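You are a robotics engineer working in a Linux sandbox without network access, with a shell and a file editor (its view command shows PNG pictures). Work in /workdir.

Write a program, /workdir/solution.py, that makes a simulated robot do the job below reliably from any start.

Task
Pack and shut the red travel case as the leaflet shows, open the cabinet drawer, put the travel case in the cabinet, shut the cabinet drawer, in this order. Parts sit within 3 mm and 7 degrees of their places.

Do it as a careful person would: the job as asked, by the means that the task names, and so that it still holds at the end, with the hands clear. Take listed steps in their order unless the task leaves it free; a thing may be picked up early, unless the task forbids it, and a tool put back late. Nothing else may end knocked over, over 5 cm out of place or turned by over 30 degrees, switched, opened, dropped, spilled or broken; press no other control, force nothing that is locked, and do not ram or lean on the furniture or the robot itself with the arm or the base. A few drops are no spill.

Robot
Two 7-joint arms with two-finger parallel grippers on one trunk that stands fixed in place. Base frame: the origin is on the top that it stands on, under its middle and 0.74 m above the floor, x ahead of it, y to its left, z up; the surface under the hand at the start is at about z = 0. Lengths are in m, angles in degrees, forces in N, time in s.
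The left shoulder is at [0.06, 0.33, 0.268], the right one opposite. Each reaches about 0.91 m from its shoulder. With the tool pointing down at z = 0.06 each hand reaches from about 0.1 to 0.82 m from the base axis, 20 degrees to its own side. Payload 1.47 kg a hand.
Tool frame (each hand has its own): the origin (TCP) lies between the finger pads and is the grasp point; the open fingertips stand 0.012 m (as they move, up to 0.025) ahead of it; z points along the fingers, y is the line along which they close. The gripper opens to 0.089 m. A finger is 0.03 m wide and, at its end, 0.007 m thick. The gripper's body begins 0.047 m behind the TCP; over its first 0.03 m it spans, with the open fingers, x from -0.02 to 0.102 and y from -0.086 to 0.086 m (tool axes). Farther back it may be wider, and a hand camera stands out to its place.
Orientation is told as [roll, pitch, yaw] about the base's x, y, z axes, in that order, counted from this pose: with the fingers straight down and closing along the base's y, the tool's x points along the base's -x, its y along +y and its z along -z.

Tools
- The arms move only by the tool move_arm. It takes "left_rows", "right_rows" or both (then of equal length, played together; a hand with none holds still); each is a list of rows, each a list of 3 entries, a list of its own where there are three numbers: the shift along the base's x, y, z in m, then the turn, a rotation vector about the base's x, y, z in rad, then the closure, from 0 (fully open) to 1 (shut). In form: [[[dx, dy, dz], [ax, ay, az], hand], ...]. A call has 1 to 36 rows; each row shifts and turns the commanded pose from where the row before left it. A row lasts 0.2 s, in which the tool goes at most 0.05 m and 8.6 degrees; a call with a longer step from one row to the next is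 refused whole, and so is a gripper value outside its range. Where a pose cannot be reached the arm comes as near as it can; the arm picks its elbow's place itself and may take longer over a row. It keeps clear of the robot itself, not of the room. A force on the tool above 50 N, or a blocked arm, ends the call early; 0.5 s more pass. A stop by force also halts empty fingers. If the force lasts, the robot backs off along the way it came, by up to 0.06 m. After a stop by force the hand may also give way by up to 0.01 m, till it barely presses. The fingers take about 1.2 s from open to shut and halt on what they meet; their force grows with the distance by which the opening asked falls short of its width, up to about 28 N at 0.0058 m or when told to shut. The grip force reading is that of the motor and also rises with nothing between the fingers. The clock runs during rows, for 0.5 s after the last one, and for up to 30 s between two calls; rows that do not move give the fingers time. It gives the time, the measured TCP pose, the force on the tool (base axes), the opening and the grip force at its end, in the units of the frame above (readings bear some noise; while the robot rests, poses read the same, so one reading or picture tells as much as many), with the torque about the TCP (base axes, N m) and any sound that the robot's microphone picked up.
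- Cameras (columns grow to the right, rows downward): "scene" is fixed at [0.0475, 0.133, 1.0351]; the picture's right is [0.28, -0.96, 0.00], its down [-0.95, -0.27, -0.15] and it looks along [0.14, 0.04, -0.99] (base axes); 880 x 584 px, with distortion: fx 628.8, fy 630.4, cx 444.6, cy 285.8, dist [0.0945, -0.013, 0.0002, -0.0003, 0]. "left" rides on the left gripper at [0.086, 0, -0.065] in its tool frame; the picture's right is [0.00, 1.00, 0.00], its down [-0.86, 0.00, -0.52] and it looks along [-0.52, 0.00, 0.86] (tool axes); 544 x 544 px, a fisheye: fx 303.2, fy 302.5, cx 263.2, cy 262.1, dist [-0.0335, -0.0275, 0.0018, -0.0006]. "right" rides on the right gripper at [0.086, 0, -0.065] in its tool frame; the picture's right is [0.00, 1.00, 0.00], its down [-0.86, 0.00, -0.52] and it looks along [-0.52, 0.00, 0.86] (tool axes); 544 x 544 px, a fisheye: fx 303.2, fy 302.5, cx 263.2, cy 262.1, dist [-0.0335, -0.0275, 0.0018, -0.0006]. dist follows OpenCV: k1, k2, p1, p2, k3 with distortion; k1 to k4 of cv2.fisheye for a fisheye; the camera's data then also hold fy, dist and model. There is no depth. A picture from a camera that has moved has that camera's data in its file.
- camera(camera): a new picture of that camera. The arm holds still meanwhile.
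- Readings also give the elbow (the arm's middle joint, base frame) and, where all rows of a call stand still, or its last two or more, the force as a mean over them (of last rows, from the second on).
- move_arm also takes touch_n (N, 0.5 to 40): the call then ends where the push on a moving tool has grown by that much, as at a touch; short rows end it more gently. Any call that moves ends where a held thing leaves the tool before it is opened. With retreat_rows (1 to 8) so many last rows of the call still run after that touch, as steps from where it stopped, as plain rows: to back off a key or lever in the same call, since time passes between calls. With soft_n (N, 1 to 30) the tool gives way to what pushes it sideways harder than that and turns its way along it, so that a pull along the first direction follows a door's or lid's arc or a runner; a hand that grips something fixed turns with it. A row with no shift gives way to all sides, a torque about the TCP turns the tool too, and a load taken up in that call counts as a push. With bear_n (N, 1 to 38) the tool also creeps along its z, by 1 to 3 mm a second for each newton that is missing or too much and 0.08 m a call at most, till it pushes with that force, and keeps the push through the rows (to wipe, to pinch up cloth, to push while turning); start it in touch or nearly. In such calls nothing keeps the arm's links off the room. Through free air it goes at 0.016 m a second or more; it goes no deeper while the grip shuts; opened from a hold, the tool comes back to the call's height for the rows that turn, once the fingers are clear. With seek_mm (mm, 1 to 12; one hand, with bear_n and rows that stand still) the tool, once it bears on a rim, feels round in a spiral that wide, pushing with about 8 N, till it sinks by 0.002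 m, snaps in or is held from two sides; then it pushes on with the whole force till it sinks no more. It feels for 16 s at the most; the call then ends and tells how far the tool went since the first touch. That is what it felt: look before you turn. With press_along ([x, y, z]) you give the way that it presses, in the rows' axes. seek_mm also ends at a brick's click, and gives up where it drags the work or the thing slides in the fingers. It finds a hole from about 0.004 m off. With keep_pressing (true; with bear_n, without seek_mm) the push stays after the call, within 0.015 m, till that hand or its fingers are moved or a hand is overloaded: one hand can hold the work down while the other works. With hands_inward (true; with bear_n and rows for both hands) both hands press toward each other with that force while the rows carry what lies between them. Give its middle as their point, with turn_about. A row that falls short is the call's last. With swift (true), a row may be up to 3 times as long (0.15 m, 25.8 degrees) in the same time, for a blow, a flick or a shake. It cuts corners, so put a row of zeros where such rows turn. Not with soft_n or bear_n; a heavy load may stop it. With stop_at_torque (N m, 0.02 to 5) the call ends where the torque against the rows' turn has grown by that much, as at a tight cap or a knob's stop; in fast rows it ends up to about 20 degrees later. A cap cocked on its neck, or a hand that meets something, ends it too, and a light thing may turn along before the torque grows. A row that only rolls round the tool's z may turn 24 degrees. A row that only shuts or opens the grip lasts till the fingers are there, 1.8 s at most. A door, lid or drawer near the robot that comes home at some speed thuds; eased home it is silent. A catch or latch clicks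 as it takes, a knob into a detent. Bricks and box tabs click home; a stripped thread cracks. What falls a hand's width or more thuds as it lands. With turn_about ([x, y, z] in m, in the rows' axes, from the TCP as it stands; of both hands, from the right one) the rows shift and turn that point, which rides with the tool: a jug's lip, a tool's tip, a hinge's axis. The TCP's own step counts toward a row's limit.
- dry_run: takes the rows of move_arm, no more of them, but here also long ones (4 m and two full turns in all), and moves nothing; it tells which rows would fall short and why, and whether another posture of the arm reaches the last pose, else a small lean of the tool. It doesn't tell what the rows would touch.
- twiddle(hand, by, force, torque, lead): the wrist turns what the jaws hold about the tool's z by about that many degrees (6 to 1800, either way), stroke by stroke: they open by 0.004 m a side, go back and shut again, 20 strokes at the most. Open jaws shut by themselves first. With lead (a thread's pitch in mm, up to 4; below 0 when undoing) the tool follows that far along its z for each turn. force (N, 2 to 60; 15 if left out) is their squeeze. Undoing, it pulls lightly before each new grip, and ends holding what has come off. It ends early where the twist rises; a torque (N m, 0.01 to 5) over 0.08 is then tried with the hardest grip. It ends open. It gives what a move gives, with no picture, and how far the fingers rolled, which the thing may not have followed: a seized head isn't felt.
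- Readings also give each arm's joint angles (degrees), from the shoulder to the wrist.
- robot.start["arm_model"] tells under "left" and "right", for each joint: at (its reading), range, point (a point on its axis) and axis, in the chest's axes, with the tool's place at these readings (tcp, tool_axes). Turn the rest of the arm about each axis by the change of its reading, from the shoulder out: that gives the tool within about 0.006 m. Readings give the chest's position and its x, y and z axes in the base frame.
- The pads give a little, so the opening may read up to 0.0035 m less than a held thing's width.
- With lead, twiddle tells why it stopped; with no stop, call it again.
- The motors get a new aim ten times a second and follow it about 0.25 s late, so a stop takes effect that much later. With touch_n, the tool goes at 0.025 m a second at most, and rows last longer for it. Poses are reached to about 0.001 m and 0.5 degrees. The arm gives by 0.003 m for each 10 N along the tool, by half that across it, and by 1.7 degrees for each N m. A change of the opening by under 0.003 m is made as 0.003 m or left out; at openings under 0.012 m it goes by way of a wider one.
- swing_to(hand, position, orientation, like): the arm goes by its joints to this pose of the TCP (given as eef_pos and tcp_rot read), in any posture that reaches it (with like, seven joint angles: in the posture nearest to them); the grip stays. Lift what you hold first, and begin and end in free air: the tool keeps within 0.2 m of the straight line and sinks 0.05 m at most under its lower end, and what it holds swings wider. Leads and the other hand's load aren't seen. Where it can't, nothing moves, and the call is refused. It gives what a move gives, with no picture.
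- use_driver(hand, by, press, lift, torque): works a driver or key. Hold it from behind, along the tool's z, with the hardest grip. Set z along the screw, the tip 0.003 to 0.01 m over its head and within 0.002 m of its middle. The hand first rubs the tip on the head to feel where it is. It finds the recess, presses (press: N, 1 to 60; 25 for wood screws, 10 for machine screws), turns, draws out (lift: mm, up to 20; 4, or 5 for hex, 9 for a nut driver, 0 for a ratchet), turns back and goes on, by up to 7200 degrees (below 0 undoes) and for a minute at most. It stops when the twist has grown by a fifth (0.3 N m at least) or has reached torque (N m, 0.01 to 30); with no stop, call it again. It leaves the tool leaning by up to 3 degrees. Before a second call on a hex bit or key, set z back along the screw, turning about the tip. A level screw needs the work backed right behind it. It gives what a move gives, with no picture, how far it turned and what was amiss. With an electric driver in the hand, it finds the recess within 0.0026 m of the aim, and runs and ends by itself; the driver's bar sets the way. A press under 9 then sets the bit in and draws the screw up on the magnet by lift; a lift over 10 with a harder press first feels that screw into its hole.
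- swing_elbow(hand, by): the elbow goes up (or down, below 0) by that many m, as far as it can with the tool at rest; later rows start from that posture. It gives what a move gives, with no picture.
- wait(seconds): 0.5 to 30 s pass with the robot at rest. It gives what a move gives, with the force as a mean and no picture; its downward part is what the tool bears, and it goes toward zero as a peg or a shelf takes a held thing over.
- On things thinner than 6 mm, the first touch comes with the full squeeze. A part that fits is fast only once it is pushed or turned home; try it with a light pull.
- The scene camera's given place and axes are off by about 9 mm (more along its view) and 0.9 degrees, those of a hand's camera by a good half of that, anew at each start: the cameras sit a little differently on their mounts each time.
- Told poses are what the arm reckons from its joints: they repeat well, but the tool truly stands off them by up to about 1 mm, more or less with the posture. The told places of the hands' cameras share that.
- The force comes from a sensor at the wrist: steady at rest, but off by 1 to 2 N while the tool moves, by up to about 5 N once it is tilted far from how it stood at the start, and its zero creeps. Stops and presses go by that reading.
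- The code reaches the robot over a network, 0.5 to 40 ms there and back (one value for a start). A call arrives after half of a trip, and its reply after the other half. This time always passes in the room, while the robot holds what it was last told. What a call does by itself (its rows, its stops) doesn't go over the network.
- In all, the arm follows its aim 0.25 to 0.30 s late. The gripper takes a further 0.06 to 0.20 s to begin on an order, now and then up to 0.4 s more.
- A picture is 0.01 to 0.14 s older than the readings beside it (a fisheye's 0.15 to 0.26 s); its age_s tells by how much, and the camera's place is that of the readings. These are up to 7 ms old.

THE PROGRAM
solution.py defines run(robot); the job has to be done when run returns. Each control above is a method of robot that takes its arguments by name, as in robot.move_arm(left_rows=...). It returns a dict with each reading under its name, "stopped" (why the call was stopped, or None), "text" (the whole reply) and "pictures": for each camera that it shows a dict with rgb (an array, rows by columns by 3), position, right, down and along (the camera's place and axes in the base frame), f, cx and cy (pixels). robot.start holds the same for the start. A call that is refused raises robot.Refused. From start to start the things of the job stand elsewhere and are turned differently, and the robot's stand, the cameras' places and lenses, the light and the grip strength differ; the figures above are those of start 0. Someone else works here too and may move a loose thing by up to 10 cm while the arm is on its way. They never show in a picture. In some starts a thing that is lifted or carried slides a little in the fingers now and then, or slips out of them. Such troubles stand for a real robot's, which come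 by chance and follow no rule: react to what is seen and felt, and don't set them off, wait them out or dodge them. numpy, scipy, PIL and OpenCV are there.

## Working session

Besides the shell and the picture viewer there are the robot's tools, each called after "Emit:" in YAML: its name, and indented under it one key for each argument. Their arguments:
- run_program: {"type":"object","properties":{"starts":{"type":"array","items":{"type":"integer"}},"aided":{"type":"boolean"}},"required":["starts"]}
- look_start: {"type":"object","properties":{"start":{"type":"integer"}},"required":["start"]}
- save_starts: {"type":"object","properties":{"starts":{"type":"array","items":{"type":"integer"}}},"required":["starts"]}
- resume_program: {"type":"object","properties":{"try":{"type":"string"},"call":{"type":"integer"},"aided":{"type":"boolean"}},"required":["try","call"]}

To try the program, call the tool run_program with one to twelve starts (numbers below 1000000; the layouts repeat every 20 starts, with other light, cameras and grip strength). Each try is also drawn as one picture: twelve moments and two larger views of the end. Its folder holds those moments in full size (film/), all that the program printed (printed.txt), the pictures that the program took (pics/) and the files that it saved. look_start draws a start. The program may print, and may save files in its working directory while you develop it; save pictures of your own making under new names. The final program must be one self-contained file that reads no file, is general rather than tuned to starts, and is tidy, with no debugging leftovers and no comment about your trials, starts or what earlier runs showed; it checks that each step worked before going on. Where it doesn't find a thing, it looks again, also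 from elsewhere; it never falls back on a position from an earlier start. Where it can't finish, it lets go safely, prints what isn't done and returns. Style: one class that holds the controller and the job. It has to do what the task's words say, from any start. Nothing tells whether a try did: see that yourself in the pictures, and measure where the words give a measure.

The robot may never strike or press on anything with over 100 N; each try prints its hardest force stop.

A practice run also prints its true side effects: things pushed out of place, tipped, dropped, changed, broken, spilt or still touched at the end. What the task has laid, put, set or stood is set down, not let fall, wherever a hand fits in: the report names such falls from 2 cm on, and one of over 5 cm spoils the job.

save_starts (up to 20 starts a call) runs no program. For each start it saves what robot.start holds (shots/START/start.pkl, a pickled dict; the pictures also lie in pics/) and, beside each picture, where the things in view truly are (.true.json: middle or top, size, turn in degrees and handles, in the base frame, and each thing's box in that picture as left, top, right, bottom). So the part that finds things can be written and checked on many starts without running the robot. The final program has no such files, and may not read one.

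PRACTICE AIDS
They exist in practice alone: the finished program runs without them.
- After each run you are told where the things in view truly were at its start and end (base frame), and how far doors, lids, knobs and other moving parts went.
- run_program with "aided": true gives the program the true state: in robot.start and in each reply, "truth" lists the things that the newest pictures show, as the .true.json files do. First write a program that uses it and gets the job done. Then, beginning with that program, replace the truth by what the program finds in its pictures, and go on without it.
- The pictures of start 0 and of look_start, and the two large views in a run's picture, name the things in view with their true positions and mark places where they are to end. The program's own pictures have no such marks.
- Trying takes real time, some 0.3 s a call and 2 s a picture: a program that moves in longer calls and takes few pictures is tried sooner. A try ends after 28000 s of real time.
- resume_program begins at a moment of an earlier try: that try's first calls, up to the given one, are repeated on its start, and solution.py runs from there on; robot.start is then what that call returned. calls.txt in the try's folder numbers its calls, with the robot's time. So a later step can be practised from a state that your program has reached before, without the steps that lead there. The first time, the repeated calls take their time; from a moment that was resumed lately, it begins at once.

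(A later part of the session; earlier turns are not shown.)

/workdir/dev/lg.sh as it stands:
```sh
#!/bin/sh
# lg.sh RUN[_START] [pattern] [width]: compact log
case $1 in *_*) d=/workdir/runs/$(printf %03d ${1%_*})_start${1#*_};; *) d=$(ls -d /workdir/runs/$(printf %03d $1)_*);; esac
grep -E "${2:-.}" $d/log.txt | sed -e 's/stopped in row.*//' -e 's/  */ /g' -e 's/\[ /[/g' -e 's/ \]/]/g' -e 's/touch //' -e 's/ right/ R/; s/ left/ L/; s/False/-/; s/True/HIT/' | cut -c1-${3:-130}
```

Emit:
run_program:
  starts: [143,145,149,150,152,154,155,159,160,161,164,167]
  aided: true

```text
start 143: the program ran to its end; ended at 1220 s after 874 calls; force stops 0; side effects: none; picture: runs/111_start143/film.png
truly, at the start (base frame, m): travel case middle [0.315, 0.017, 0.007], turned 7.0 degrees; knurled cuticle pusher middle [0.314, -0.146, 0.02], turned -121.0 degrees; brass ear pick middle [0.396, -0.196, 0.02], turned -121.0 degrees; pocket nail file middle [0.341, -0.163, 0.02], turned -121.0 degrees; fingernail clipper middle [0.286, -0.129, 0.021], turned -121.0 degrees; slant tweezers middle [0.423, -0.213, 0.021], turned -121.0 degrees; toenail clipper middle [0.368, -0.179, 0.022], turned -121.0 degrees; cabinet drawer middle [0.47, 0.379, 0.034], slid to 0.0 (shut 0.0, open 0.135); one drawer cabinet middle [0.498, 0.382, 0.046], turned -84.0 degrees; manicure leaflet middle [0.603, -0.065, 0.133], turned -94.0 degrees; tool rest middle [0.355, -0.171, 0.009], turned -121.0 degrees; toenail clipper elastic middle [0.296, -0.001, 0.008], slid to -0.0 (shut 0.0, open 0.004); slant tweezers elastic middle [0.294, 0.016, 0.007], slid to -0.0 (shut 0.0, open 0.004); fingernail clipper elastic middle [0.292, 0.031, 0.007], slid to -0.0 (shut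 0.0, open 0.004); pocket nail file elastic middle [0.289, 0.056, 0.009], slid to -0.0 (shut 0.0, open 0.004); brass ear pick elastic middle [0.287, 0.072, 0.009], slid to -0.0 (shut 0.0, open 0.004)
truly, at the end (base frame, m): travel case middle [0.465, 0.379, 0.03], turned -84.0 degrees; cabinet drawer middle [0.47, 0.379, 0.034], slid to 0.0 (shut 0.0, open 0.135); travel case lid middle [0.465, 0.379, 0.046], turned to -0.0 degrees (shut 0.0, open 180.0); one drawer cabinet middle [0.498, 0.382, 0.046], turned -84.0 degrees
truly, parts that move: cabinet drawer slides from 0 (shut) to 135 (open) mm: 0 at the start, 0 to 133.4 on the way, 0 at the end; toenail clipper elastic slides from 0 (shut) to 4 (open) mm: -0 at the start, -0 to 0.4 on the way, 0.4 at the end; slant tweezers elastic slides from 0 (shut) to 4 (open) mm: -0 at the start, -0 to 0.5 on the way, 0.4 at the end; fingernail clipper elastic slides from 0 (shut) to 4 (open) mm: -0 at the start, -0 to 0.4 on the way, 0.3 at the end; pocket nail file elastic slides from 0 (shut) to 4 (open) mm: -0 at the start, -0 to 0.3 on the way, 0.3 at the end; brass ear pick elastic slides from 0 (shut) to 4 (open) mm: -0 at the start, -0 to 0.3 on the way, 0.3 at the end; knurled cuticle pusher elastic slides from 0 (shut) to 4 (open) mm: -0 at the start, -0 to 0.3 on the way, 0.3 at the end; travel case lid turns from 0 (shut) to 180 (open) degrees: 180 at the start, -0 to 181 on the way, -0 at the end
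pack the ear pick: the right arm stopped: stopped in row 7 (right hand): the held thing left the tool; the commanded pose is now the measured one
Done.

start 145: the program ran to its end; ended at 1351 s after 945 calls; force stops 0; side effects: none; picture: runs/111_start145/film.png
truly, at the start (base frame, m): travel case middle [0.358, -0.07, 0.007], turned 7.0 degrees; knurled cuticle pusher middle [0.301, -0.208, 0.02], turned -91.0 degrees; brass ear pick middle [0.397, -0.21, 0.02], turned -91.0 degrees; pocket nail file middle [0.333, -0.208, 0.02], turned -91.0 degrees; fingernail clipper middle [0.269, -0.207, 0.021], turned -91.0 degrees; slant tweezers middle [0.429, -0.21, 0.021], turned -91.0 degrees; toenail clipper middle [0.365, -0.209, 0.022], turned -91.0 degrees; cabinet drawer middle [0.425, 0.261, 0.034], slid to 0.0 (shut 0.0, open 0.135); one drawer cabinet middle [0.454, 0.26, 0.046], turned -93.0 degrees; toenail clipper elastic middle [0.338, -0.088, 0.008], slid to -0.0 (shut 0.0, open 0.004); tool rest middle [0.349, -0.209, 0.009], turned -91.0 degrees; slant tweezers elastic middle [0.336, -0.072, 0.007], slid to -0.0 (shut 0.0, open 0.004); fingernail clipper elastic middle [0.334, -0.056, 0.007], slid to -0.0 (shut 0.0, open 0.004); pocket nail file elastic middle [0.331, -0.032, 0.009], slid to -0.0 (shut 0.0, open 0.004); knurled cuticle pusher elastic middle [0.326, 0.001, 0.009], slid to -0.0 (shut 0.0, open 0.004); brass ear pick elastic middle [0.328, -0.015, 0.009], slid to -0.0 (shut 0.0, open 0.004)
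truly, at the end (base frame, m): cabinet drawer middle [0.424, 0.262, 0.034], slid to 0.0 (shut 0.0, open 0.135)
truly, parts that move: cabinet drawer slides from 0 (shut) to 135 (open) mm: 0 at the start, 0 to 135 on the way, 0 at the end; toenail clipper elastic slides from 0 (shut) to 4 (open) mm: -0 at the start, -0 to 0.4 on the way, 0.3 at the end; slant tweezers elastic slides from 0 (shut) to 4 (open) mm: -0 at the start, -0 to 0.4 on the way, 0.4 at the end; fingernail clipper elastic slides from 0 (shut) to 4 (open) mm: -0 at the start, -0 to 0.4 on the way, 0.2 at the end; pocket nail file elastic slides from 0 (shut) to 4 (open) mm: -0 at the start, -0 to 0.3 on the way, 0.3 at the end; knurled cuticle pusher elastic slides from 0 (shut) to 4 (open) mm: -0 at the start, -0 to 0.3 on the way, 0.3 at the end; brass ear pick elastic slides from 0 (shut) to 4 (open) mm: -0 at the start, -0 to 0.3 on the way, 0.3 at the end; travel case lid turns from 0 (shut) to 180 (open) degrees: 180 at the start, -0 to 181 on the way, -0 at the end
Done.

start 149: the program ran to its end; ended at 1297 s after 868 calls; force stops 0; side effects: none; picture: runs/111_start149/film.png
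truly, at the start (base frame, m): travel case middle [0.354, -0.166, 0.007], turned 95.0 degrees; knurled cuticle pusher middle [0.099, -0.192, 0.02], turned -90.0 degrees; brass ear pick middle [0.195, -0.192, 0.02], turned -90.0 degrees; pocket nail file middle [0.131, -0.192, 0.02], turned -90.0 degrees; fingernail clipper middle [0.067, -0.192, 0.021], turned -90.0 degrees; slant tweezers middle [0.227, -0.192, 0.021], turned -90.0 degrees; toenail clipper middle [0.163, -0.192, 0.022], turned -90.0 degrees; cabinet drawer middle [0.372, 0.206, 0.034], slid to 0.0 (shut 0.0, open 0.135); manicure leaflet middle [0.542, -0.197, 0.133], turned -87.0 degrees; one drawer cabinet middle [0.401, 0.209, 0.046], turned -84.0 degrees; toenail clipper elastic middle [0.371, -0.187, 0.008], slid to -0.0 (shut 0.0, open 0.004); slant tweezers elastic middle [0.355, -0.188, 0.007], slid to -0.0 (shut 0.0, open 0.004); fingernail clipper elastic middle [0.339, -0.19, 0.007], slid to -0.0 (shut 0.0, open 0.004); pocket nail file elastic middle [0.315, -0.192, 0.009], slid to -0.0 (shut 0.0, open 0.004); brass ear pick elastic middle [0.298, -0.194, 0.009], slid to -0.0 (shut 0.0, open 0.004); knurled cuticle pusher elastic middle [0.282, -0.195, 0.009], slid to -0.0 (shut 0.0, open 0.004)
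truly, at the end (base frame, m): cabinet drawer middle [0.372, 0.207, 0.034], slid to -0.0 (shut 0.0, open 0.135)
truly, parts that move: cabinet drawer slides from 0 (shut) to 135 (open) mm: 0 at the start, 0 to 135 on the way, -0 at the end; toenail clipper elastic slides from 0 (shut) to 4 (open) mm: -0 at the start, -0 to 0.4 on the way, 0.3 at the end; slant tweezers elastic slides from 0 (shut) to 4 (open) mm: -0 at the start, -0 to 0.5 on the way, 0.4 at the end; fingernail clipper elastic slides from 0 (shut) to 4 (open) mm: -0 at the start, -0 to 0.5 on the way, 0.3 at the end; pocket nail file elastic slides from 0 (shut) to 4 (open) mm: -0 at the start, -0 to 0.3 on the way, 0.3 at the end; brass ear pick elastic slides from 0 (shut) to 4 (open) mm: -0 at the start, -0 to 0.3 on the way, 0.3 at the end; knurled cuticle pusher elastic slides from 0 (shut) to 4 (open) mm: -0 at the start, -0 to 0.3 on the way, 0.3 at the end; travel case lid turns from 0 (shut) to 180 (open) degrees: 180 at the start, -0 to 181 on the way, -0 at the end
Done.

start 150: the program ran to its end; ended at 1544 s after 1051 calls; force stops 0; side effects: none; picture: runs/111_start150/film.png
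truly, at the start (base frame, m): travel case middle [0.414, -0.084, 0.007], turned 6.0 degrees; knurled cuticle pusher middle [0.348, -0.182, 0.02], turned -95.0 degrees; brass ear pick middle [0.444, -0.191, 0.02], turned -95.0 degrees; pocket nail file middle [0.38, -0.185, 0.02], turned -95.0 degrees; fingernail clipper middle [0.317, -0.179, 0.021], turned -95.0 degrees; slant tweezers middle [0.476, -0.194, 0.021], turned -95.0 degrees; toenail clipper middle [0.412, -0.188, 0.022], turned -95.0 degrees; cabinet drawer middle [0.378, 0.232, 0.034], slid to 0.0 (shut 0.0, open 0.135); one drawer cabinet middle [0.407, 0.232, 0.046], turned -90.0 degrees; manicure leaflet middle [0.632, -0.146, 0.133], turned -92.0 degrees; toenail clipper elastic middle [0.394, -0.102, 0.008], slid to -0.0 (shut 0.0, open 0.004); tool rest middle [0.396, -0.186, 0.009], turned -95.0 degrees; slant tweezers elastic middle [0.392, -0.085, 0.007], slid to -0.0 (shut 0.0, open 0.004); knurled cuticle pusher elastic middle [0.384, -0.012, 0.009], slid to -0.0 (shut 0.0, open 0.004); fingernail clipper elastic middle [0.39, -0.069, 0.007], slid to -0.0 (shut 0.0, open 0.004); travel case lid middle [0.408, -0.026, 0.004], turned to 180.0 degrees (shut 0.0, open 180.0)
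truly, at the end (base frame, m): cabinet drawer middle [0.378, 0.232, 0.034], slid to 0.0 (shut 0.0, open 0.135)
truly, parts that move: cabinet drawer slides from 0 (shut) to 135 (open) mm: 0 at the start, 0 to 135 on the way, 0 at the end; toenail clipper elastic slides from 0 (shut) to 4 (open) mm: -0 at the start, -0 to 0.4 on the way, 0.3 at the end; slant tweezers elastic slides from 0 (shut) to 4 (open) mm: -0 at the start, -0 to 0.5 on the way, 0.4 at the end; knurled cuticle pusher elastic slides from 0 (shut) to 4 (open) mm: -0 at the start, -0 to 0.3 on the way, 0.3 at the end; fingernail clipper elastic slides from 0 (shut) to 4 (open) mm: -0 at the start, -0 to 0.4 on the way, 0.2 at the end; travel case lid turns from 0 (shut) to 180 (open) degrees: 180 at the start, -0 to 181 on the way, -0 at the end; brass ear pick elastic slides from 0 (shut) to 4 (open) mm: -0 at the start, -0 to 0.3 on the way, 0.3 at the end; pocket nail file elastic slides from 0 (shut) to 4 (open) mm: -0 at the start, -0 to 0.3 on the way, 0.3 at the end
pack the fingernail clipper: the right arm stopped: stopped in row 3 (right hand): the held thing left the tool; the commanded pose is now the measured one
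Done.

start 152: the program ran to its end; ended at 976 s after 655 calls; force stops 0; side effects: none; picture: runs/111_start152/film.png
truly, at the start (base frame, m): travel case middle [0.395, -0.098, 0.007], turned -122.0 degrees; knurled cuticle pusher middle [0.308, -0.299, 0.02], turned -82.0 degrees; brass ear pick middle [0.403, -0.286, 0.02], turned -82.0 degrees; pocket nail file middle [0.34, -0.294, 0.02], turned -82.0 degrees; fingernail clipper middle [0.276, -0.303, 0.021], turned -82.0 degrees; slant tweezers middle [0.435, -0.281, 0.021], turned -82.0 degrees; toenail clipper middle [0.372, -0.29, 0.022], turned -82.0 degrees; cabinet drawer middle [0.427, 0.239, 0.034], slid to 0.0 (shut 0.0, open 0.135); toenail clipper elastic middle [0.394, -0.071, 0.008], slid to -0.0 (shut 0.0, open 0.004); slant tweezers elastic middle [0.408, -0.08, 0.007], slid to -0.0 (shut 0.0, open 0.004); fingernail clipper elastic middle [0.421, -0.088, 0.007], slid to -0.0 (shut 0.0, open 0.004); pocket nail file elastic middle [0.442, -0.101, 0.009], slid to -0.0 (shut 0.0, open 0.004); travel case lid middle [0.445, -0.128, 0.004], turned to 180.0 degrees (shut 0.0, open 180.0); brass ear pick elastic middle [0.456, -0.109, 0.009], slid to -0.0 (shut 0.0, open 0.004); knurled cuticle pusher elastic middle [0.47, -0.118, 0.009], slid to -0.0 (shut 0.0, open 0.004); one drawer cabinet middle [0.452, 0.225, 0.046], turned -119.0 degrees
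truly, at the end (base frame, m): cabinet drawer middle [0.426, 0.239, 0.034], slid to 0.0 (shut 0.0, open 0.135)
truly, parts that move: cabinet drawer slides from 0 (shut) to 135 (open) mm: 0 at the start, 0 to 135 on the way, 0 at the end; toenail clipper elastic slides from 0 (shut) to 4 (open) mm: -0 at the start, -0 to 0.4 on the way, 0.3 at the end; slant tweezers elastic slides from 0 (shut) to 4 (open) mm: -0 at the start, -0 to 0.5 on the way, 0.4 at the end; fingernail clipper elastic slides from 0 (shut) to 4 (open) mm: -0 at the start, -0 to 0.5 on the way, 0.4 at the end; pocket nail file elastic slides from 0 (shut) to 4 (open) mm: -0 at the start, -0 to 0.3 on the way, 0.3 at the end; travel case lid turns from 0 (shut) to 180 (open) degrees: 180 at the start, -0 to 181 on the way, -0 at the end; brass ear pick elastic slides from 0 (shut) to 4 (open) mm: -0 at the start, -0 to 0.3 on the way, 0.3 at the end; knurled cuticle pusher elastic slides from 0 (shut) to 4 (open) mm: -0 at the start, -0 to 0.3 on the way, 0.3 at the end
Done.

start 154: the program ran to its end; ended at 1372 s after 937 calls; force stops 0; side effects: none; picture: runs/111_start154/film.png
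truly, at the start (base frame, m): travel case middle [0.437, -0.074, 0.007], turned 136.0 degrees; knurled cuticle pusher middle [0.399, -0.261, 0.02], turned -126.0 degrees; brass ear pick middle [0.477, -0.317, 0.02], turned -126.0 degrees; pocket nail file middle [0.425, -0.28, 0.02], turned -126.0 degrees; fingernail clipper middle [0.374, -0.242, 0.021], turned -126.0 degrees; slant tweezers middle [0.503, -0.336, 0.021], turned -126.0 degrees; toenail clipper middle [0.451, -0.298, 0.022], turned -126.0 degrees; cabinet drawer middle [0.41, 0.275, 0.034], slid to 0.0 (shut 0.0, open 0.135); one drawer cabinet middle [0.439, 0.273, 0.046], turned -94.0 degrees; knurled cuticle pusher elastic middle [0.401, -0.143, 0.009], slid to -0.0 (shut 0.0, open 0.004); brass ear pick elastic middle [0.412, -0.131, 0.009], slid to -0.0 (shut 0.0, open 0.004); tool rest middle [0.438, -0.289, 0.009], turned -126.0 degrees; pocket nail file elastic middle [0.424, -0.119, 0.009], slid to -0.0 (shut 0.0, open 0.004); travel case lid middle [0.397, -0.116, 0.004], turned to 180.0 degrees (shut 0.0, open 180.0); fingernail clipper elastic middle [0.441, -0.102, 0.007], slid to -0.0 (shut 0.0, open 0.004); slant tweezers elastic middle [0.452, -0.09, 0.007], slid to -0.0 (shut 0.0, open 0.004)
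truly, at the end (base frame, m): cabinet drawer middle [0.407, 0.275, 0.034], slid to 0.0033 (shut 0.0, open 0.135)
truly, parts that move: cabinet drawer slides from 0 (shut) to 135 (open) mm: 0 at the start, 0 to 135 on the way, 3.3 at the end; knurled cuticle pusher elastic slides from 0 (shut) to 4 (open) mm: -0 at the start, -0 to 0.3 on the way, 0.3 at the end; brass ear pick elastic slides from 0 (shut) to 4 (open) mm: -0 at the start, -0 to 0.3 on the way, 0.3 at the end; pocket nail file elastic slides from 0 (shut) to 4 (open) mm: -0 at the start, -0 to 0.3 on the way, 0.3 at the end; travel case lid turns from 0 (shut) to 180 (open) degrees: 180 at the start, -0 to 181 on the way, -0 at the end; fingernail clipper elastic slides from 0 (shut) to 4 (open) mm: -0 at the start, -0 to 0.5 on the way, 0.4 at the end; slant tweezers elastic slides from 0 (shut) to 4 (open) mm: -0 at the start, -0 to 0.5 on the way, 0.4 at the end; toenail clipper elastic slides from 0 (shut) to 4 (open) mm: -0 at the start, -0 to 0.4 on the way, 0.3 at the end
pack the cuticle pusher: the left arm finds no way there
Done.

start 155: the program ran to its end; ended at 1511 s after 1026 calls; force stops 0; side effects: none; picture: runs/111_start155/film.png
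truly, at the start (base frame, m): travel case middle [0.253, -0.006, 0.007], turned -152.0 degrees; knurled cuticle pusher middle [0.147, -0.209, 0.02], turned -72.0 degrees; brass ear pick middle [0.238, -0.178, 0.02], turned -72.0 degrees; pocket nail file middle [0.177, -0.199, 0.02], turned -72.0 degrees; fingernail clipper middle [0.117, -0.219, 0.021], turned -72.0 degrees; slant tweezers middle [0.268, -0.168, 0.021], turned -72.0 degrees; toenail clipper middle [0.208, -0.189, 0.022], turned -72.0 degrees; cabinet drawer middle [0.413, 0.275, 0.034], slid to 0.0 (shut 0.0, open 0.135); one drawer cabinet middle [0.439, 0.287, 0.046], turned -65.0 degrees; manicure leaflet middle [0.572, -0.166, 0.133], turned -96.0 degrees; knurled cuticle pusher elastic middle [0.307, -0.061, 0.009], slid to -0.0 (shut 0.0, open 0.004); toenail clipper elastic middle [0.265, 0.019, 0.008], slid to -0.0 (shut 0.0, open 0.004); slant tweezers elastic middle [0.272, 0.004, 0.007], slid to -0.0 (shut 0.0, open 0.004); brass ear pick elastic middle [0.299, -0.046, 0.009], slid to -0.0 (shut 0.0, open 0.004); fingernail clipper elastic middle [0.28, -0.01, 0.007], slid to -0.0 (shut 0.0, open 0.004); travel case lid middle [0.279, -0.056, 0.004], turned to 180.0 degrees (shut 0.0, open 180.0)
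truly, at the end (base frame, m): travel case middle [0.412, 0.271, 0.03], turned -64.0 degrees; cabinet drawer middle [0.413, 0.275, 0.034], slid to -0.0 (shut 0.0, open 0.135)
truly, parts that move: cabinet drawer slides from 0 (shut) to 135 (open) mm: 0 at the start, 0 to 135 on the way, -0 at the end; knurled cuticle pusher elastic slides from 0 (shut) to 4 (open) mm: -0 at the start, -0 to 0.3 on the way, 0.3 at the end; toenail clipper elastic slides from 0 (shut) to 4 (open) mm: -0 at the start, -0 to 0.4 on the way, 0.3 at the end; slant tweezers elastic slides from 0 (shut) to 4 (open) mm: -0 at the start, -0 to 0.5 on the way, 0.4 at the end; brass ear pick elastic slides from 0 (shut) to 4 (open) mm: -0 at the start, -0 to 0.3 on the way, 0.3 at the end; fingernail clipper elastic slides from 0 (shut) to 4 (open) mm: -0 at the start, -0 to 0.5 on the way, 0.4 at the end; travel case lid turns from 0 (shut) to 180 (open) degrees: 180 at the start, -0 to 181 on the way, -0 at the end; pocket nail file elastic slides from 0 (shut) to 4 (open) mm: -0 at the start, -0 to 0.3 on the way, 0.3 at the end
pack the fingernail clipper: the right arm stopped: stopped in row 19 (right hand): the held thing left the tool; the commanded pose is now the measured one
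put the case in the drawer: the left arm stopped: stopped in row 9 (left hand): the held thing left the tool; the commanded pose is now the measured one
The shut case has fallen; the tools in it cannot be checked again.
Done.

start 159: the program ran to its end; ended at 1181 s after 817 calls; force stops 0; side effects: none; picture: runs/111_start159/film.png
truly, at the start (base frame, m): travel case middle [0.27, -0.119, 0.007], turned -21.0 degrees; knurled cuticle pusher middle [0.213, -0.263, 0.02], turned -86.0 degrees; brass ear pick middle [0.309, -0.256, 0.02], turned -86.0 degrees; pocket nail file middle [0.245, -0.261, 0.02], turned -86.0 degrees; fingernail clipper middle [0.181, -0.266, 0.021], turned -86.0 degrees; slant tweezers middle [0.341, -0.254, 0.021], turned -86.0 degrees; toenail clipper middle [0.277, -0.259, 0.022], turned -86.0 degrees; cabinet drawer middle [0.436, 0.198, 0.034], slid to 0.0 (shut 0.0, open 0.135); manicure leaflet middle [0.54, -0.189, 0.133], turned -78.0 degrees; one drawer cabinet middle [0.465, 0.197, 0.046], turned -93.0 degrees; knurled cuticle pusher elastic middle [0.276, -0.042, 0.009], slid to -0.0 (shut 0.0, open 0.004); tool rest middle [0.261, -0.26, 0.009], turned -86.0 degrees; travel case lid middle [0.29, -0.065, 0.004], turned to 180.0 degrees (shut 0.0, open 180.0); brass ear pick elastic middle [0.27, -0.057, 0.009], slid to -0.0 (shut 0.0, open 0.004); pocket nail file elastic middle [0.264, -0.072, 0.009], slid to -0.0 (shut 0.0, open 0.004); fingernail clipper elastic middle [0.255, -0.095, 0.007], slid to -0.0 (shut 0.0, open 0.004)
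truly, at the end (base frame, m): cabinet drawer middle [0.436, 0.199, 0.034], slid to -0.0 (shut 0.0, open 0.135)
truly, parts that move: cabinet drawer slides from 0 (shut) to 135 (open) mm: 0 at the start, 0 to 135 on the way, -0 at the end; knurled cuticle pusher elastic slides from 0 (shut) to 4 (open) mm: -0 at the start, -0 to 0.3 on the way, 0.3 at the end; travel case lid turns from 0 (shut) to 180 (open) degrees: 180 at the start, -0 to 181 on the way, -0 at the end; brass ear pick elastic slides from 0 (shut) to 4 (open) mm: -0 at the start, -0 to 0.3 on the way, 0.3 at the end; pocket nail file elastic slides from 0 (shut) to 4 (open) mm: -0 at the start, -0 to 0.3 on the way, 0.3 at the end; fingernail clipper elastic slides from 0 (shut) to 4 (open) mm: -0 at the start, -0 to 0.5 on the way, 0.3 at the end; slant tweezers elastic slides from 0 (shut) to 4 (open) mm: -0 at the start, -0 to 0.5 on the way, 0.4 at the end; toenail clipper elastic slides from 0 (shut) to 4 (open) mm: -0 at the start, -0 to 0.6 on the way, 0.5 at the end
Done.

start 160: the program ran to its end; ended at 1248 s after 883 calls; force stops 0; side effects: none; picture: runs/111_start160/film.png
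truly, at the start (base frame, m): travel case middle [0.162, 0.135, 0.007], turned 154.0 degrees; knurled cuticle pusher middle [0.143, -0.052, 0.02], turned -118.0 degrees; brass ear pick middle [0.228, -0.097, 0.02], turned -118.0 degrees; pocket nail file middle [0.172, -0.067, 0.02], turned -118.0 degrees; fingernail clipper middle [0.115, -0.037, 0.021], turned -118.0 degrees; slant tweezers middle [0.256, -0.112, 0.021], turned -118.0 degrees; toenail clipper middle [0.2, -0.082, 0.022], turned -118.0 degrees; cabinet drawer middle [0.366, 0.438, 0.034], slid to 0.0 (shut 0.0, open 0.135); manicure leaflet middle [0.57, 0.03, 0.133], turned -88.0 degrees; one drawer cabinet middle [0.394, 0.429, 0.046], turned -108.0 degrees; toenail clipper elastic middle [0.188, 0.139, 0.008], slid to -0.0 (shut 0.0, open 0.004); tool rest middle [0.186, -0.074, 0.009], turned -118.0 degrees; slant tweezers elastic middle [0.181, 0.124, 0.007], slid to -0.0 (shut 0.0, open 0.004); fingernail clipper elastic middle [0.174, 0.11, 0.007], slid to -0.0 (shut 0.0, open 0.004)
truly, at the end (base frame, m): cabinet drawer middle [0.365, 0.437, 0.034], slid to 0.0 (shut 0.0, open 0.135); one drawer cabinet middle [0.393, 0.429, 0.046], turned -107.0 degrees
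truly, parts that move: cabinet drawer slides from 0 (shut) to 135 (open) mm: 0 at the start, 0 to 135 on the way, 0 at the end; toenail clipper elastic slides from 0 (shut) to 4 (open) mm: -0 at the start, -0 to 0.4 on the way, 0.3 at the end; slant tweezers elastic slides from 0 (shut) to 4 (open) mm: -0 at the start, -0 to 0.4 on the way, 0.4 at the end; fingernail clipper elastic slides from 0 (shut) to 4 (open) mm: -0 at the start, -0 to 0.4 on the way, 0.2 at the end; knurled cuticle pusher elastic slides from 0 (shut) to 4 (open) mm: -0 at the start, -0 to 0.3 on the way, 0.3 at the end; brass ear pick elastic slides from 0 (shut) to 4 (open) mm: -0 at the start, -0 to 0.3 on the way, 0.3 at the end; pocket nail file elastic slides from 0 (shut) to 4 (open) mm: -0 at the start, -0 to 0.3 on the way, 0.3 at the end; travel case lid turns from 0 (shut) to 180 (open) degrees: 180 at the start, -0 to 181 on the way, -0 at the end
make room to work: the right arm stopped: stopped in row 11 (right hand): the held thing left the tool; the commanded pose is now the measured one
make room to work: the right arm stopped: stopped in row 8 (right hand): the held thing left the tool; the commanded pose is now the measured one
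pack the cuticle pusher: the right arm stopped: stopped in row 7 (right hand): the held thing left the tool; the commanded pose is now the measured one
Done.

start 161: the program ran to its end; ended at 1069 s after 702 calls; force stops 0; side effects: none; picture: runs/111_start161/film.png
truly, at the start (base frame, m): travel case middle [0.329, -0.061, 0.007], turned -35.0 degrees; knurled cuticle pusher middle [0.241, -0.252, 0.02], turned -59.0 degrees; brass ear pick middle [0.323, -0.203, 0.02], turned -59.0 degrees; pocket nail file middle [0.268, -0.235, 0.02], turned -59.0 degrees; fingernail clipper middle [0.213, -0.268, 0.021], turned -59.0 degrees; slant tweezers middle [0.351, -0.186, 0.021], turned -59.0 degrees; toenail clipper middle [0.296, -0.219, 0.022], turned -59.0 degrees; cabinet drawer middle [0.328, 0.252, 0.034], slid to 0.0 (shut 0.0, open 0.135); manicure leaflet middle [0.589, -0.24, 0.133], turned -81.0 degrees; one drawer cabinet middle [0.356, 0.257, 0.046], turned -81.0 degrees; knurled cuticle pusher elastic middle [0.353, 0.013, 0.009], slid to -0.0 (shut 0.0, open 0.004); brass ear pick elastic middle [0.343, -0.001, 0.009], slid to -0.0 (shut 0.0, open 0.004); travel case lid middle [0.361, -0.013, 0.004], turned to 180.0 degrees (shut 0.0, open 180.0); tool rest middle [0.282, -0.227, 0.009], turned -59.0 degrees; pocket nail file elastic middle [0.334, -0.014, 0.009], slid to -0.0 (shut 0.0, open 0.004); fingernail clipper elastic middle [0.32, -0.034, 0.007], slid to -0.0 (shut 0.0, open 0.004)
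truly, at the end (base frame, m): cabinet drawer middle [0.354, 0.256, 0.034], slid to 0.0 (shut 0.0, open 0.135)
truly, parts that move: cabinet drawer slides from 0 (shut) to 135 (open) mm: 0 at the start, 0 to 135 on the way, 0 at the end; knurled cuticle pusher elastic slides from 0 (shut) to 4 (open) mm: -0 at the start, -0 to 0.3 on the way, 0.3 at the end; brass ear pick elastic slides from 0 (shut) to 4 (open) mm: -0 at the start, -0 to 0.3 on the way, 0.3 at the end; travel case lid turns from 0 (shut) to 180 (open) degrees: 180 at the start, -0 to 181 on the way, -0 at the end; pocket nail file elastic slides from 0 (shut) to 4 (open) mm: -0 at the start, -0 to 0.3 on the way, 0.3 at the end; fingernail clipper elastic slides from 0 (shut) to 4 (open) mm: -0 at the start, -0 to 0.4 on the way, 0.3 at the end; slant tweezers elastic slides from 0 (shut) to 4 (open) mm: -0 at the start, -0 to 0.5 on the way, 0.4 at the end; toenail clipper elastic slides from 0 (shut) to 4 (open) mm: -0 at the start, -0 to 0.5 on the way, 0.5 at the end
Done.

start 164: the program ran to its end; ended at 1481 s after 1046 calls; force stops 2, the hardest at 50 N; side effects: none; picture: runs/111_start164/film.png
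truly, at the start (base frame, m): travel case middle [0.203, 0.089, 0.007], turned -26.0 degrees; knurled cuticle pusher middle [0.253, -0.087, 0.02], turned -111.0 degrees; brass ear pick middle [0.343, -0.121, 0.02], turned -111.0 degrees; pocket nail file middle [0.283, -0.098, 0.02], turned -111.0 degrees; fingernail clipper middle [0.223, -0.076, 0.021], turned -111.0 degrees; slant tweezers middle [0.373, -0.132, 0.021], turned -111.0 degrees; toenail clipper middle [0.313, -0.11, 0.022], turned -111.0 degrees; cabinet drawer middle [0.438, 0.335, 0.034], slid to 0.0 (shut 0.0, open 0.135); manicure leaflet middle [0.553, -0.102, 0.133], turned -82.0 degrees; one drawer cabinet middle [0.463, 0.321, 0.046], turned -120.0 degrees; tool rest middle [0.298, -0.104, 0.009], turned -111.0 degrees; travel case lid middle [0.229, 0.141, 0.004], turned to 180.0 degrees (shut 0.0, open 180.0); pocket nail file elastic middle [0.202, 0.136, 0.009], slid to -0.0 (shut 0.0, open 0.004); fingernail clipper elastic middle [0.191, 0.114, 0.007], slid to -0.0 (shut 0.0, open 0.004); slant tweezers elastic middle [0.184, 0.099, 0.007], slid to -0.0 (shut 0.0, open 0.004); toenail clipper elastic middle [0.177, 0.085, 0.008], slid to -0.0 (shut 0.0, open 0.004)
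truly, at the end (base frame, m): cabinet drawer middle [0.44, 0.344, 0.034], slid to 0.0 (shut 0.0, open 0.135)
truly, parts that move: cabinet drawer slides from 0 (shut) to 135 (open) mm: 0 at the start, 0 to 134.9 on the way, 0 at the end; travel case lid turns from 0 (shut) to 180 (open) degrees: 180 at the start, -0 to 181 on the way, -0 at the end; pocket nail file elastic slides from 0 (shut) to 4 (open) mm: -0 at the start, -0 to 0.3 on the way, 0.3 at the end; fingernail clipper elastic slides from 0 (shut) to 4 (open) mm: -0 at the start, -0 to 0.4 on the way, 0.3 at the end; slant tweezers elastic slides from 0 (shut) to 4 (open) mm: -0 at the start, -0 to 0.5 on the way, 0.4 at the end; toenail clipper elastic slides from 0 (shut) to 4 (open) mm: -0 at the start, -0 to 0.4 on the way, 0.3 at the end; knurled cuticle pusher elastic slides from 0 (shut) to 4 (open) mm: -0 at the start, -0 to 0.3 on the way, 0.3 at the end; brass ear pick elastic slides from 0 (shut) to 4 (open) mm: -0 at the start, -0 to 0.3 on the way, 0.3 at the end
pack the toenail clipper: the left arm stopped: stopped in row 4 (left hand): the force on the tool passed its limit at 50 N (the readings are from after the stop); the commanded pose is now the measured one
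pack the tweezers: the right arm stopped: stopped in row 13 (right hand): the held thing left the tool; the commanded pose is now the measured one
pack the tweezers: the left arm stopped: stopped in row 3 (left hand): the force on the tool passed its limit at 50 N (the readings are from after the stop); the commanded pose is now the measured one
pack the tweezers: the left arm finds no way there
Done.

start 167: the program ran to its end; ended at 1236 s after 776 calls; force stops 0; side effects: none; picture: runs/111_start167/film.png
truly, at the start (base frame, m): travel case middle [0.251, -0.046, 0.007], turned 84.0 degrees; knurled cuticle pusher middle [0.113, -0.184, 0.02], turned -89.0 degrees; brass ear pick middle [0.209, -0.183, 0.02], turned -89.0 degrees; pocket nail file middle [0.145, -0.184, 0.02], turned -89.0 degrees; fingernail clipper middle [0.081, -0.185, 0.021], turned -89.0 degrees; slant tweezers middle [0.241, -0.182, 0.021], turned -89.0 degrees; toenail clipper middle [0.177, -0.183, 0.022], turned -89.0 degrees; cabinet drawer middle [0.331, 0.279, 0.034], slid to 0.0 (shut 0.0, open 0.135); manicure leaflet middle [0.542, -0.181, 0.133], turned -81.0 degrees; one drawer cabinet middle [0.358, 0.287, 0.046], turned -72.0 degrees; toenail clipper elastic middle [0.264, -0.069, 0.008], slid to -0.0 (shut 0.0, open 0.004); slant tweezers elastic middle [0.248, -0.068, 0.007], slid to -0.0 (shut 0.0, open 0.004); fingernail clipper elastic middle [0.232, -0.066, 0.007], slid to -0.0 (shut 0.0, open 0.004); pocket nail file elastic middle [0.207, -0.064, 0.009], slid to -0.0 (shut 0.0, open 0.004); brass ear pick elastic middle [0.191, -0.062, 0.009], slid to -0.0 (shut 0.0, open 0.004); tool rest middle [0.161, -0.183, 0.009], turned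 -89.0 degrees
truly, at the end (base frame, m): cabinet drawer middle [0.358, 0.293, 0.034], slid to -0.0 (shut 0.0, open 0.135); one drawer cabinet middle [0.386, 0.301, 0.046], turned -74.0 degrees
truly, parts that move: cabinet drawer slides from 0 (shut) to 135 (open) mm: 0 at the start, 0 to 134.3 on the way, -0 at the end; toenail clipper elastic slides from 0 (shut) to 4 (open) mm: -0 at the start, -0 to 0.5 on the way, 0.5 at the end; slant tweezers elastic slides from 0 (shut) to 4 (open) mm: -0 at the start, -0 to 0.5 on the way, 0.4 at the end; fingernail clipper elastic slides from 0 (shut) to 4 (open) mm: -0 at the start, -0 to 0.5 on the way, 0.3 at the end; pocket nail file elastic slides from 0 (shut) to 4 (open) mm: -0 at the start, -0 to 0.3 on the way, 0.3 at the end; brass ear pick elastic slides from 0 (shut) to 4 (open) mm: -0 at the start, -0 to 0.3 on the way, 0.3 at the end; travel case lid turns from 0 (shut) to 180 (open) degrees: 180 at the start, -0 to 181 on the way, -0 at the end; knurled cuticle pusher elastic slides from 0 (shut) to 4 (open) mm: -0 at the start, -0 to 0.3 on the way, 0.3 at the end
Done.
```

```bash
cd /workdir; dev/lg.sh 111_154 . 170 | sed -n '/== 16/,/== 17/p'; echo; dev/lg.sh 111_164 . 200 | grep -B14 -A8 'passed its limit' | cut -c1-200
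```

```text
== 16 shut the drawer call 886 t=1274 real 785
 pic 107 L [259.8 225.6 244.8 -114. 17.8 0.] j [26 -50 14 153 -6 79 102] t=1278
 match cabinet [435.6 271.4 -93.9] d [-0. 0. 0.] 0.93
 fit cabinet (array([435.4, 271.4, -94.1]), 42)
 match drawer [214. 281.1 -94.1] d [6. -55.5 0.] 0.85
 L - [181.9 282.4 53.7 176. 9.9 -34.9] off [-0.4 -0. 0.] F [1.7 -0.1 -0.2] gap 45.2 
 closed L [182. 281.9 53.5 175.9 9.9 -34.9] gap 22.3 grip 28.2 F [2. -1.5 -0.2] j [46 -32 21 180 -15 57 73]
 L - [273.1 275.9 53.5 175.6 9.6 -34.9] off [-0.1 -0.1 -0.2] F [-1.5 -1.9 -0.2] gap 22.3 
 L - [279.4 275.6 53.6 175.7 9.6 -35.] off [0.2 0. -0.1] F [-1.1 0.6 1.] gap 22.3 
 stroke L
 MOVED caset [98 -7 0] 0; pushk [98 -7 0] 0; pickb [98 -6 0] 0; filep [97 -6 0] 0; clipf [97 -6 0] 0; twees [97 -6 0] 0; clipt [97 -6 0] 0; drawc [98 -6 0] 0
 pic 108 L [297.8 227.2 245.1 -124.2 17.8 0.1] j [20 -46 14 153 -7 71 89] t=1303
 match cabinet [439.4 271.1 -94.1] d [0. 4. 0.] 0.85
 fit cabinet (array([437.7, 271.5, -94.3]), 42)
 match drawer [311.5 286.9 -94.3] d [-6. 39. 0.] 0.89
 R - [279.8 282.8 55.7 -4.2 -10.3 -0.2] off [0.7 -0.6 -0.1] F [-0.6 -0.5 0.] gap 44.5 
 closed R [279.7 284. 56.8 -4.1 -10.3 0.] gap 21.6 grip 28.0 F [-0.2 1.8 -0.1] j [74 45 -1 81 -11 52 -95]
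 R - [309.5 282.1 56.7 -3.9 -10.1 -0.1] off [-2.5 1.2 0.9] F [-3.3 3. 0.2] gap 21.6 
 R HIT [313.5 281.7 56.7 -3.8 -10.1 0.] off [-8.5 1.6 0.9] F [0.4 4.6 0.1] gap 21.6 
 stroke R
 MOVED caset [33 -2 0] 0; pushk [33 -2 0] 0; pickb [33 -3 0] 0; filep [34 -2 0] 0; clipf [34 -3 0] 0; twees [34 -3 0] 0; clipt [34 -3 0] 0; drawc [33 -3 0] 0
 pic 109 R [397. 235.5 245.6 -44. 18.1 0.1] j [52 36 0 64 17 76 -86] t=1343
 match shut cabinet [436. 275.6 -94.3] d [-4. -2. 0.] 0.86
 fit shut cabinet (array([436.2, 274.4, -93.7]), 47)
 match drawer [321.8 287.8 -93.7] d [-6. 51. 0.] 0.06
 match knob [323.4 281.7 -93.7] d [0. 4.5 0.] 0.54
 R - [313.6 281.6 55.3 -3.9 -9.9 0.] off [0.7 -0.8 -0.5] F [-1.1 -0.4 -0.1] gap 44.8 
 closed R [313.4 281.8 55.4 -3.9 -9.9 0.] gap 21.6 grip 27.7 F [-0.9 -1.1 0.] j [70 46 0 78 -11 52 -98]
 R - [313.4 281.8 55.4 -3.9 -9.9 0.] off [0.5 -0.6 -0.4] F [-1.5 -2.4 1.] gap 21.6 
 R HIT [313.8 281.8 55.3 -3.9 -9.9 0.1] off [-6.5 -0.1 -0.5] F [-0.9 -1.3 0.8] gap 21.6 
 stroke R
 pic 110 R [396. 236.9 246.3 -43.9 18.2 0.] j [52 37 1 64 17 76 -86] t=1362
 match shut cabinet [436.2 274.4 -93.7] d [-0. 0. 0.] 0.87
 fit shut cabinet (array([436.5, 274.6, -93.8]), 47)
 match drawer [322.6 288.1 -93.8] d [-6. 51.5 0.] 0.06
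 match knob [323.7 282. -93.8] d [-0. 4.5 0.] 0.53
== 17 tidy up call 934 t=1362 real 822
```

```bash
cd /workdir && python dev/t17.py 111 | tail -14; python dev/t23.py 111 | tail -14
```

```text
111_start152 | -0.8/-1.7  0.8/ 1.4  |  0.8/ 0.6  0.4/ 0.4  |  0.4/-0.1  0.8/ 0.5  |  0.4/-0.1  0.4/ 0.2  |  1.6/ 1.5 -0.4/-0.7  |  1.6/ 1.4  0.0/-0.2 
111_start154 |  0.4/-0.8  0.8/ 0.5  |  1.2/ 0.9  0.0/ 0.1  |  1.2/ 1.2  0.8/ 1.0  |  0.0/-0.2 -0.4/-1.6  |  0.8/ 0.3 -0.4/-1.2  |  0.4/ 0.6  0.4/ 0.1 
111_start155 | -1.2/-1.7  0.0/ 0.3  |  0.8/ 1.0 -0.8/-1.4  |  0.0/-0.1 -0.4/ 0.1  |  0.0/ 0.3  0.0/-0.8  |  1.2/ 1.2  0.4/-0.3  |  0.8/ 1.4  0.4/ 0.2 
111_start159 |  1.2/ 0.5  0.8/ 0.7  | -0.4/-0.9 -0.8/-0.6  | -1.2/-1.7  0.0/-0.5  |  0.8/ 0.3  0.4/ 0.0  |  0.0/-0.4  0.0/-0.5  |  0.0/ 0.3  0.4/-0.4 
111_start160 | -1.1/-0.7  0.9/ 0.3  |  0.8/ 1.3  0.0/-1.0  |  0.0/ 0.1  1.2/ 1.3  |  1.6/ 2.1  0.8/ 0.3  |  1.2/ 1.5 -0.4/-1.3  |  0.8/ 0.8  0.4/-0.0 
111_start161 | -1.2/-1.7  1.2/ 1.4  |  0.0/-0.1  0.0/-0.4  | -0.4/-0.9  0.8/ 1.1  |  0.4/ 0.7 -0.4/-0.4  | -0.8/-0.7  0.0/-0.2  | -0.4/-0.0  0.0/-0.3 
111_start164 |  0.0/ 0.8 -0.4/-0.6  | -0.4/ 0.0  0.0/-0.1  | -0.4/ 0.0  0.4/ 0.4  |  1.6/ 1.7  0.4/-0.0  |  1.2/ 1.0  0.0/-1.0  |  0.0/ 1.0  0.4/-0.5 
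111_start167 |  0.0/-0.3  1.2/ 1.2  | -0.4/-0.2  0.0/-0.4  |  1.2/ 1.1 -0.8/-1.3  |  0.4/ 0.1  0.4/-0.6  | -0.4/-1.2 -0.4/-1.1  |  0.4/ 0.1  0.0/-0.5 
cuticle pusher       true [-0.6  0.6 -0.8] [0.9 0.7 1. ] true-seen [-0.3 -0.1  0.1] [0.7 0.4 0.5]
ear pick             true [ 0.3 -0.6  0. ] [0.7 0.6 0.5] true-seen [ 0.1 -0.3 -0.1] [0.4 0.4 0.4]
nail file            true [0.2 0.4 1. ] [0.9 0.7 1.2] true-seen [-0.1 -0.1  0. ] [0.4 0.4 0.5]
fingernail clipper   true [ 0.8 -0.3  0.1] [0.8 0.8 0.4] true-seen [ 0.  -0.5  0.2] [0.4 0.5 0.5]
toenail clipper      true [ 0.5 -0.7  0.2] [0.8 0.4 0.7] true-seen [-0.2 -0.6 -0.1] [0.3 0.3 0.6]
tweezers             true [ 0.9 -0.4  0.2] [0.7 0.4 0.5] true-seen [ 0.2 -0.6  0.1] [0.4 0.3 0.5]
111_start145 | -0.3  0.9 -1  |  0.9 -0.2  1  |  1.6  1.9  3  |  2.1 -1.4  0! |  0.6 -0.7  0  |  2.1 -1.0  0 
cuticle pusher       12 end [-0.3  1.  -0.9] [0.5 0.8 0.9] change [ 0.2  0.2 -0. ] [0.6 0.5 0.4] [0.8 0.9 0.7]
ear pick             12 end [0.6 0.5 0.1] [0.8 0.6 0.7] change [0.2 0.7 0.2] [0.4 0.6 0.5] [0.9 2.1 1.5]
nail file            12 end [0.4 1.3 1.1] [0.8 0.8 1.3] change [0.1 0.6 0.2] [0.3 0.4 1.2] [0.8 1.2 4. ]
fingernail clipper   12 end [ 1.1 -0.5  0. ] [0.5 0.7 0.1] change [ 0.2 -0.2 -0. ] [0.5 0.3 0.2] [1.  0.8 0.5]
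toenail clipper      12 end [ 0.8 -1.1  0.1] [0.7 0.3 0.5] change [ 0.2 -0.3  0. ] [0.4 0.3 0.2] [0.8 0.9 0.5]
tweezers             12 end [ 1.  -0.7  0.2] [0.5 0.3 0.5] change [ 0.1 -0.2  0. ] [0.2 0.3 0.2] [0.4 0.7 0.5]
```

```bash
cd /workdir && dev/lg.sh 111_164 . 330 | grep -B12 -A6 'FAILED L' | cut -c1-200; dev/lg.sh 111_164 'plan_table|== ' 150
```

```text
 pic 59 R [182.4 29.1 41.2 -107.3 -8.2 0.1] j [17 14 52 139 -18 41 12] t=636
 match case [238.7 58. -108.3] d [-3. 0. -1.] 0.49
 profile toenail 999920000000000000 -
 swing R [12 0 59 138 0 50 0] [12 0 59 137 0 50 0] 
 MOVED clipt [0 0 -4] 0
 pic 60 R [197.9 10.8 71.2 -87.1 17.7 -0.2] j [33 -8 37 159 47 15 -65] t=647
 match case [239.6 57.7 -107.3] d [-3. 1. 0.] 0.46
 fit case (array([238.5, 57.6, -108.3]), 96)
 match toenail clipper [191.6 56.3 -107.3] d [16. 1.2 1.] 0.70
 true lie [15.4 -44.3 1.]
 lie_of toenail clipper [16. -44.1 1.]
 closed R [188.4 12.9 44.3 -18.1 -0.1 -0.3] gap 0.0 grip 19.5 F [-0.2 0.2 0.] j [30 2 38 150 -3 28 -89]
 FAILED L [268.2 142.5 66. -107.8 -24.9 0.] to [264. 134.4 44.1 -108.3 -25. 0.] j [0 -21 32 167 59 42 53] []
pack the toenail clipper: the L arm stopped: 
== 9 pack the toenail clipper call 467 t=663 real 426
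 pic 61 R [245.4 38.8 71.8 -37.9 18. 0.2] j [28 5 28 141 27 35 -107] t=671
 match case [239.5 57.3 -108.3] d [-0. 1. 0.] 0.39
 fit case (array([238.6, 57.5, -108.3]), 80)
 match toenail clipper [191.7 56.2 -107.3] d [16. 1.2 1.] 0.66
--
 R HIT [196.4 23.9 34.9 -108. -6.1 0.2] off [0.1 -0.1 -0.] F [0. 0.1 0.3] gap 7.6 
 R - [201.3 38.1 31.8 -108.5 -1.7 0.] off [0.3 -0.1 0.3] F [-0.1 -0.1 -0.2] gap 7.6 
 MOVED twees [6 16 -7] 0
 pic 99 R [201.4 38.5 32.1 -108.5 -1.7 0.] j [57 9 11 143 -3 29 0] t=952
 match case [239. 58.9 -109.2] d [-2. -0. -1.] 0.31
 profile tweezers 999930000000000000 -
 pic 100 R [214.8 9.3 71.6 -88.7 18.4 -0.2] j [63 -6 4 159 39 12 -60] t=958
 match case [239. 58.9 -109.2] d [-2. -0. -1.] 0.42
 fit case (array([238.9, 58.8, -109.1]), 93)
 match tweezers [207.7 54.4 -108.6] d [14.4 0.8 0.5] 0.76
 true lie [12.6 -29.2 0.]
 lie_of tweezers [14.4 -28. 0.5]
 FAILED L [270. 143.6 66.7 -108.9 -24.1 0.2] to [265.4 135.2 44.1 -109.1 -25. 0.] j [3 -20 28 167 56 41 54] []
pack the tweezers: the L arm stopped: 
 swing L [-3 -45 12 138 32 91 76] [0 -46 0 142 0 69 0] 
 swing R [60 -25 6 124 2 80 -95] [0 -46 0 142 0 68 0] 
== 10 pack the tweezers call 723 t=980 real 622
 pic 101 R [223.9 11.5 72.4 -80. 18.2 -0.1] j [56 -5 7 156 40 17 -73] t=993
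 match case [238.9 58.8 -109.1] d [-0. 0. 0.] 0.40
== 0 find the things call 0 t=0 real 0
== 1 calibrate the R hand's camera call 8 t=16 real 48
== 2 make room to work call 41 t=63 real 87
 plan_table (array([230., 40., -110.]), array([299. , -143.1, -111.]))
== 3 feel the height of the case call 84 t=124 real 146
== 4 calibrate the L hand's camera call 95 t=137 real 153
== 5 pack the cuticle pusher call 131 t=187 real 185
== 6 pack the ear pick call 242 t=352 real 266
== 7 pack the nail file call 295 t=427 real 304
== 8 pack the fingernail clipper call 373 t=537 real 361
== 9 pack the toenail clipper call 427 t=608 real 401
== 9 pack the toenail clipper call 467 t=663 real 426
== 10 pack the tweezers call 520 t=739 real 467
== 10 pack the tweezers call 535 t=760 real 476
== 10 pack the tweezers call 723 t=980 real 622
== 10 pack the tweezers call 800 t=1091 real 677
 plan_table (array([270., 40., -90.]), array([299.2, -139.9, -111.]))
== 11 check the packing call 850 t=1162 real 723
== 12 shut the case call 876 t=1182 real 740
== 13 clear the drawer's way call 953 t=1326 real 812
== 14 open the drawer call 957 t=1331 real 816
== 15 put the case in the drawer call 975 t=1364 real 829
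== 16 shut the drawer call 1001 t=1405 real 851
== 17 tidy up call 1020 t=1436 real 866
```

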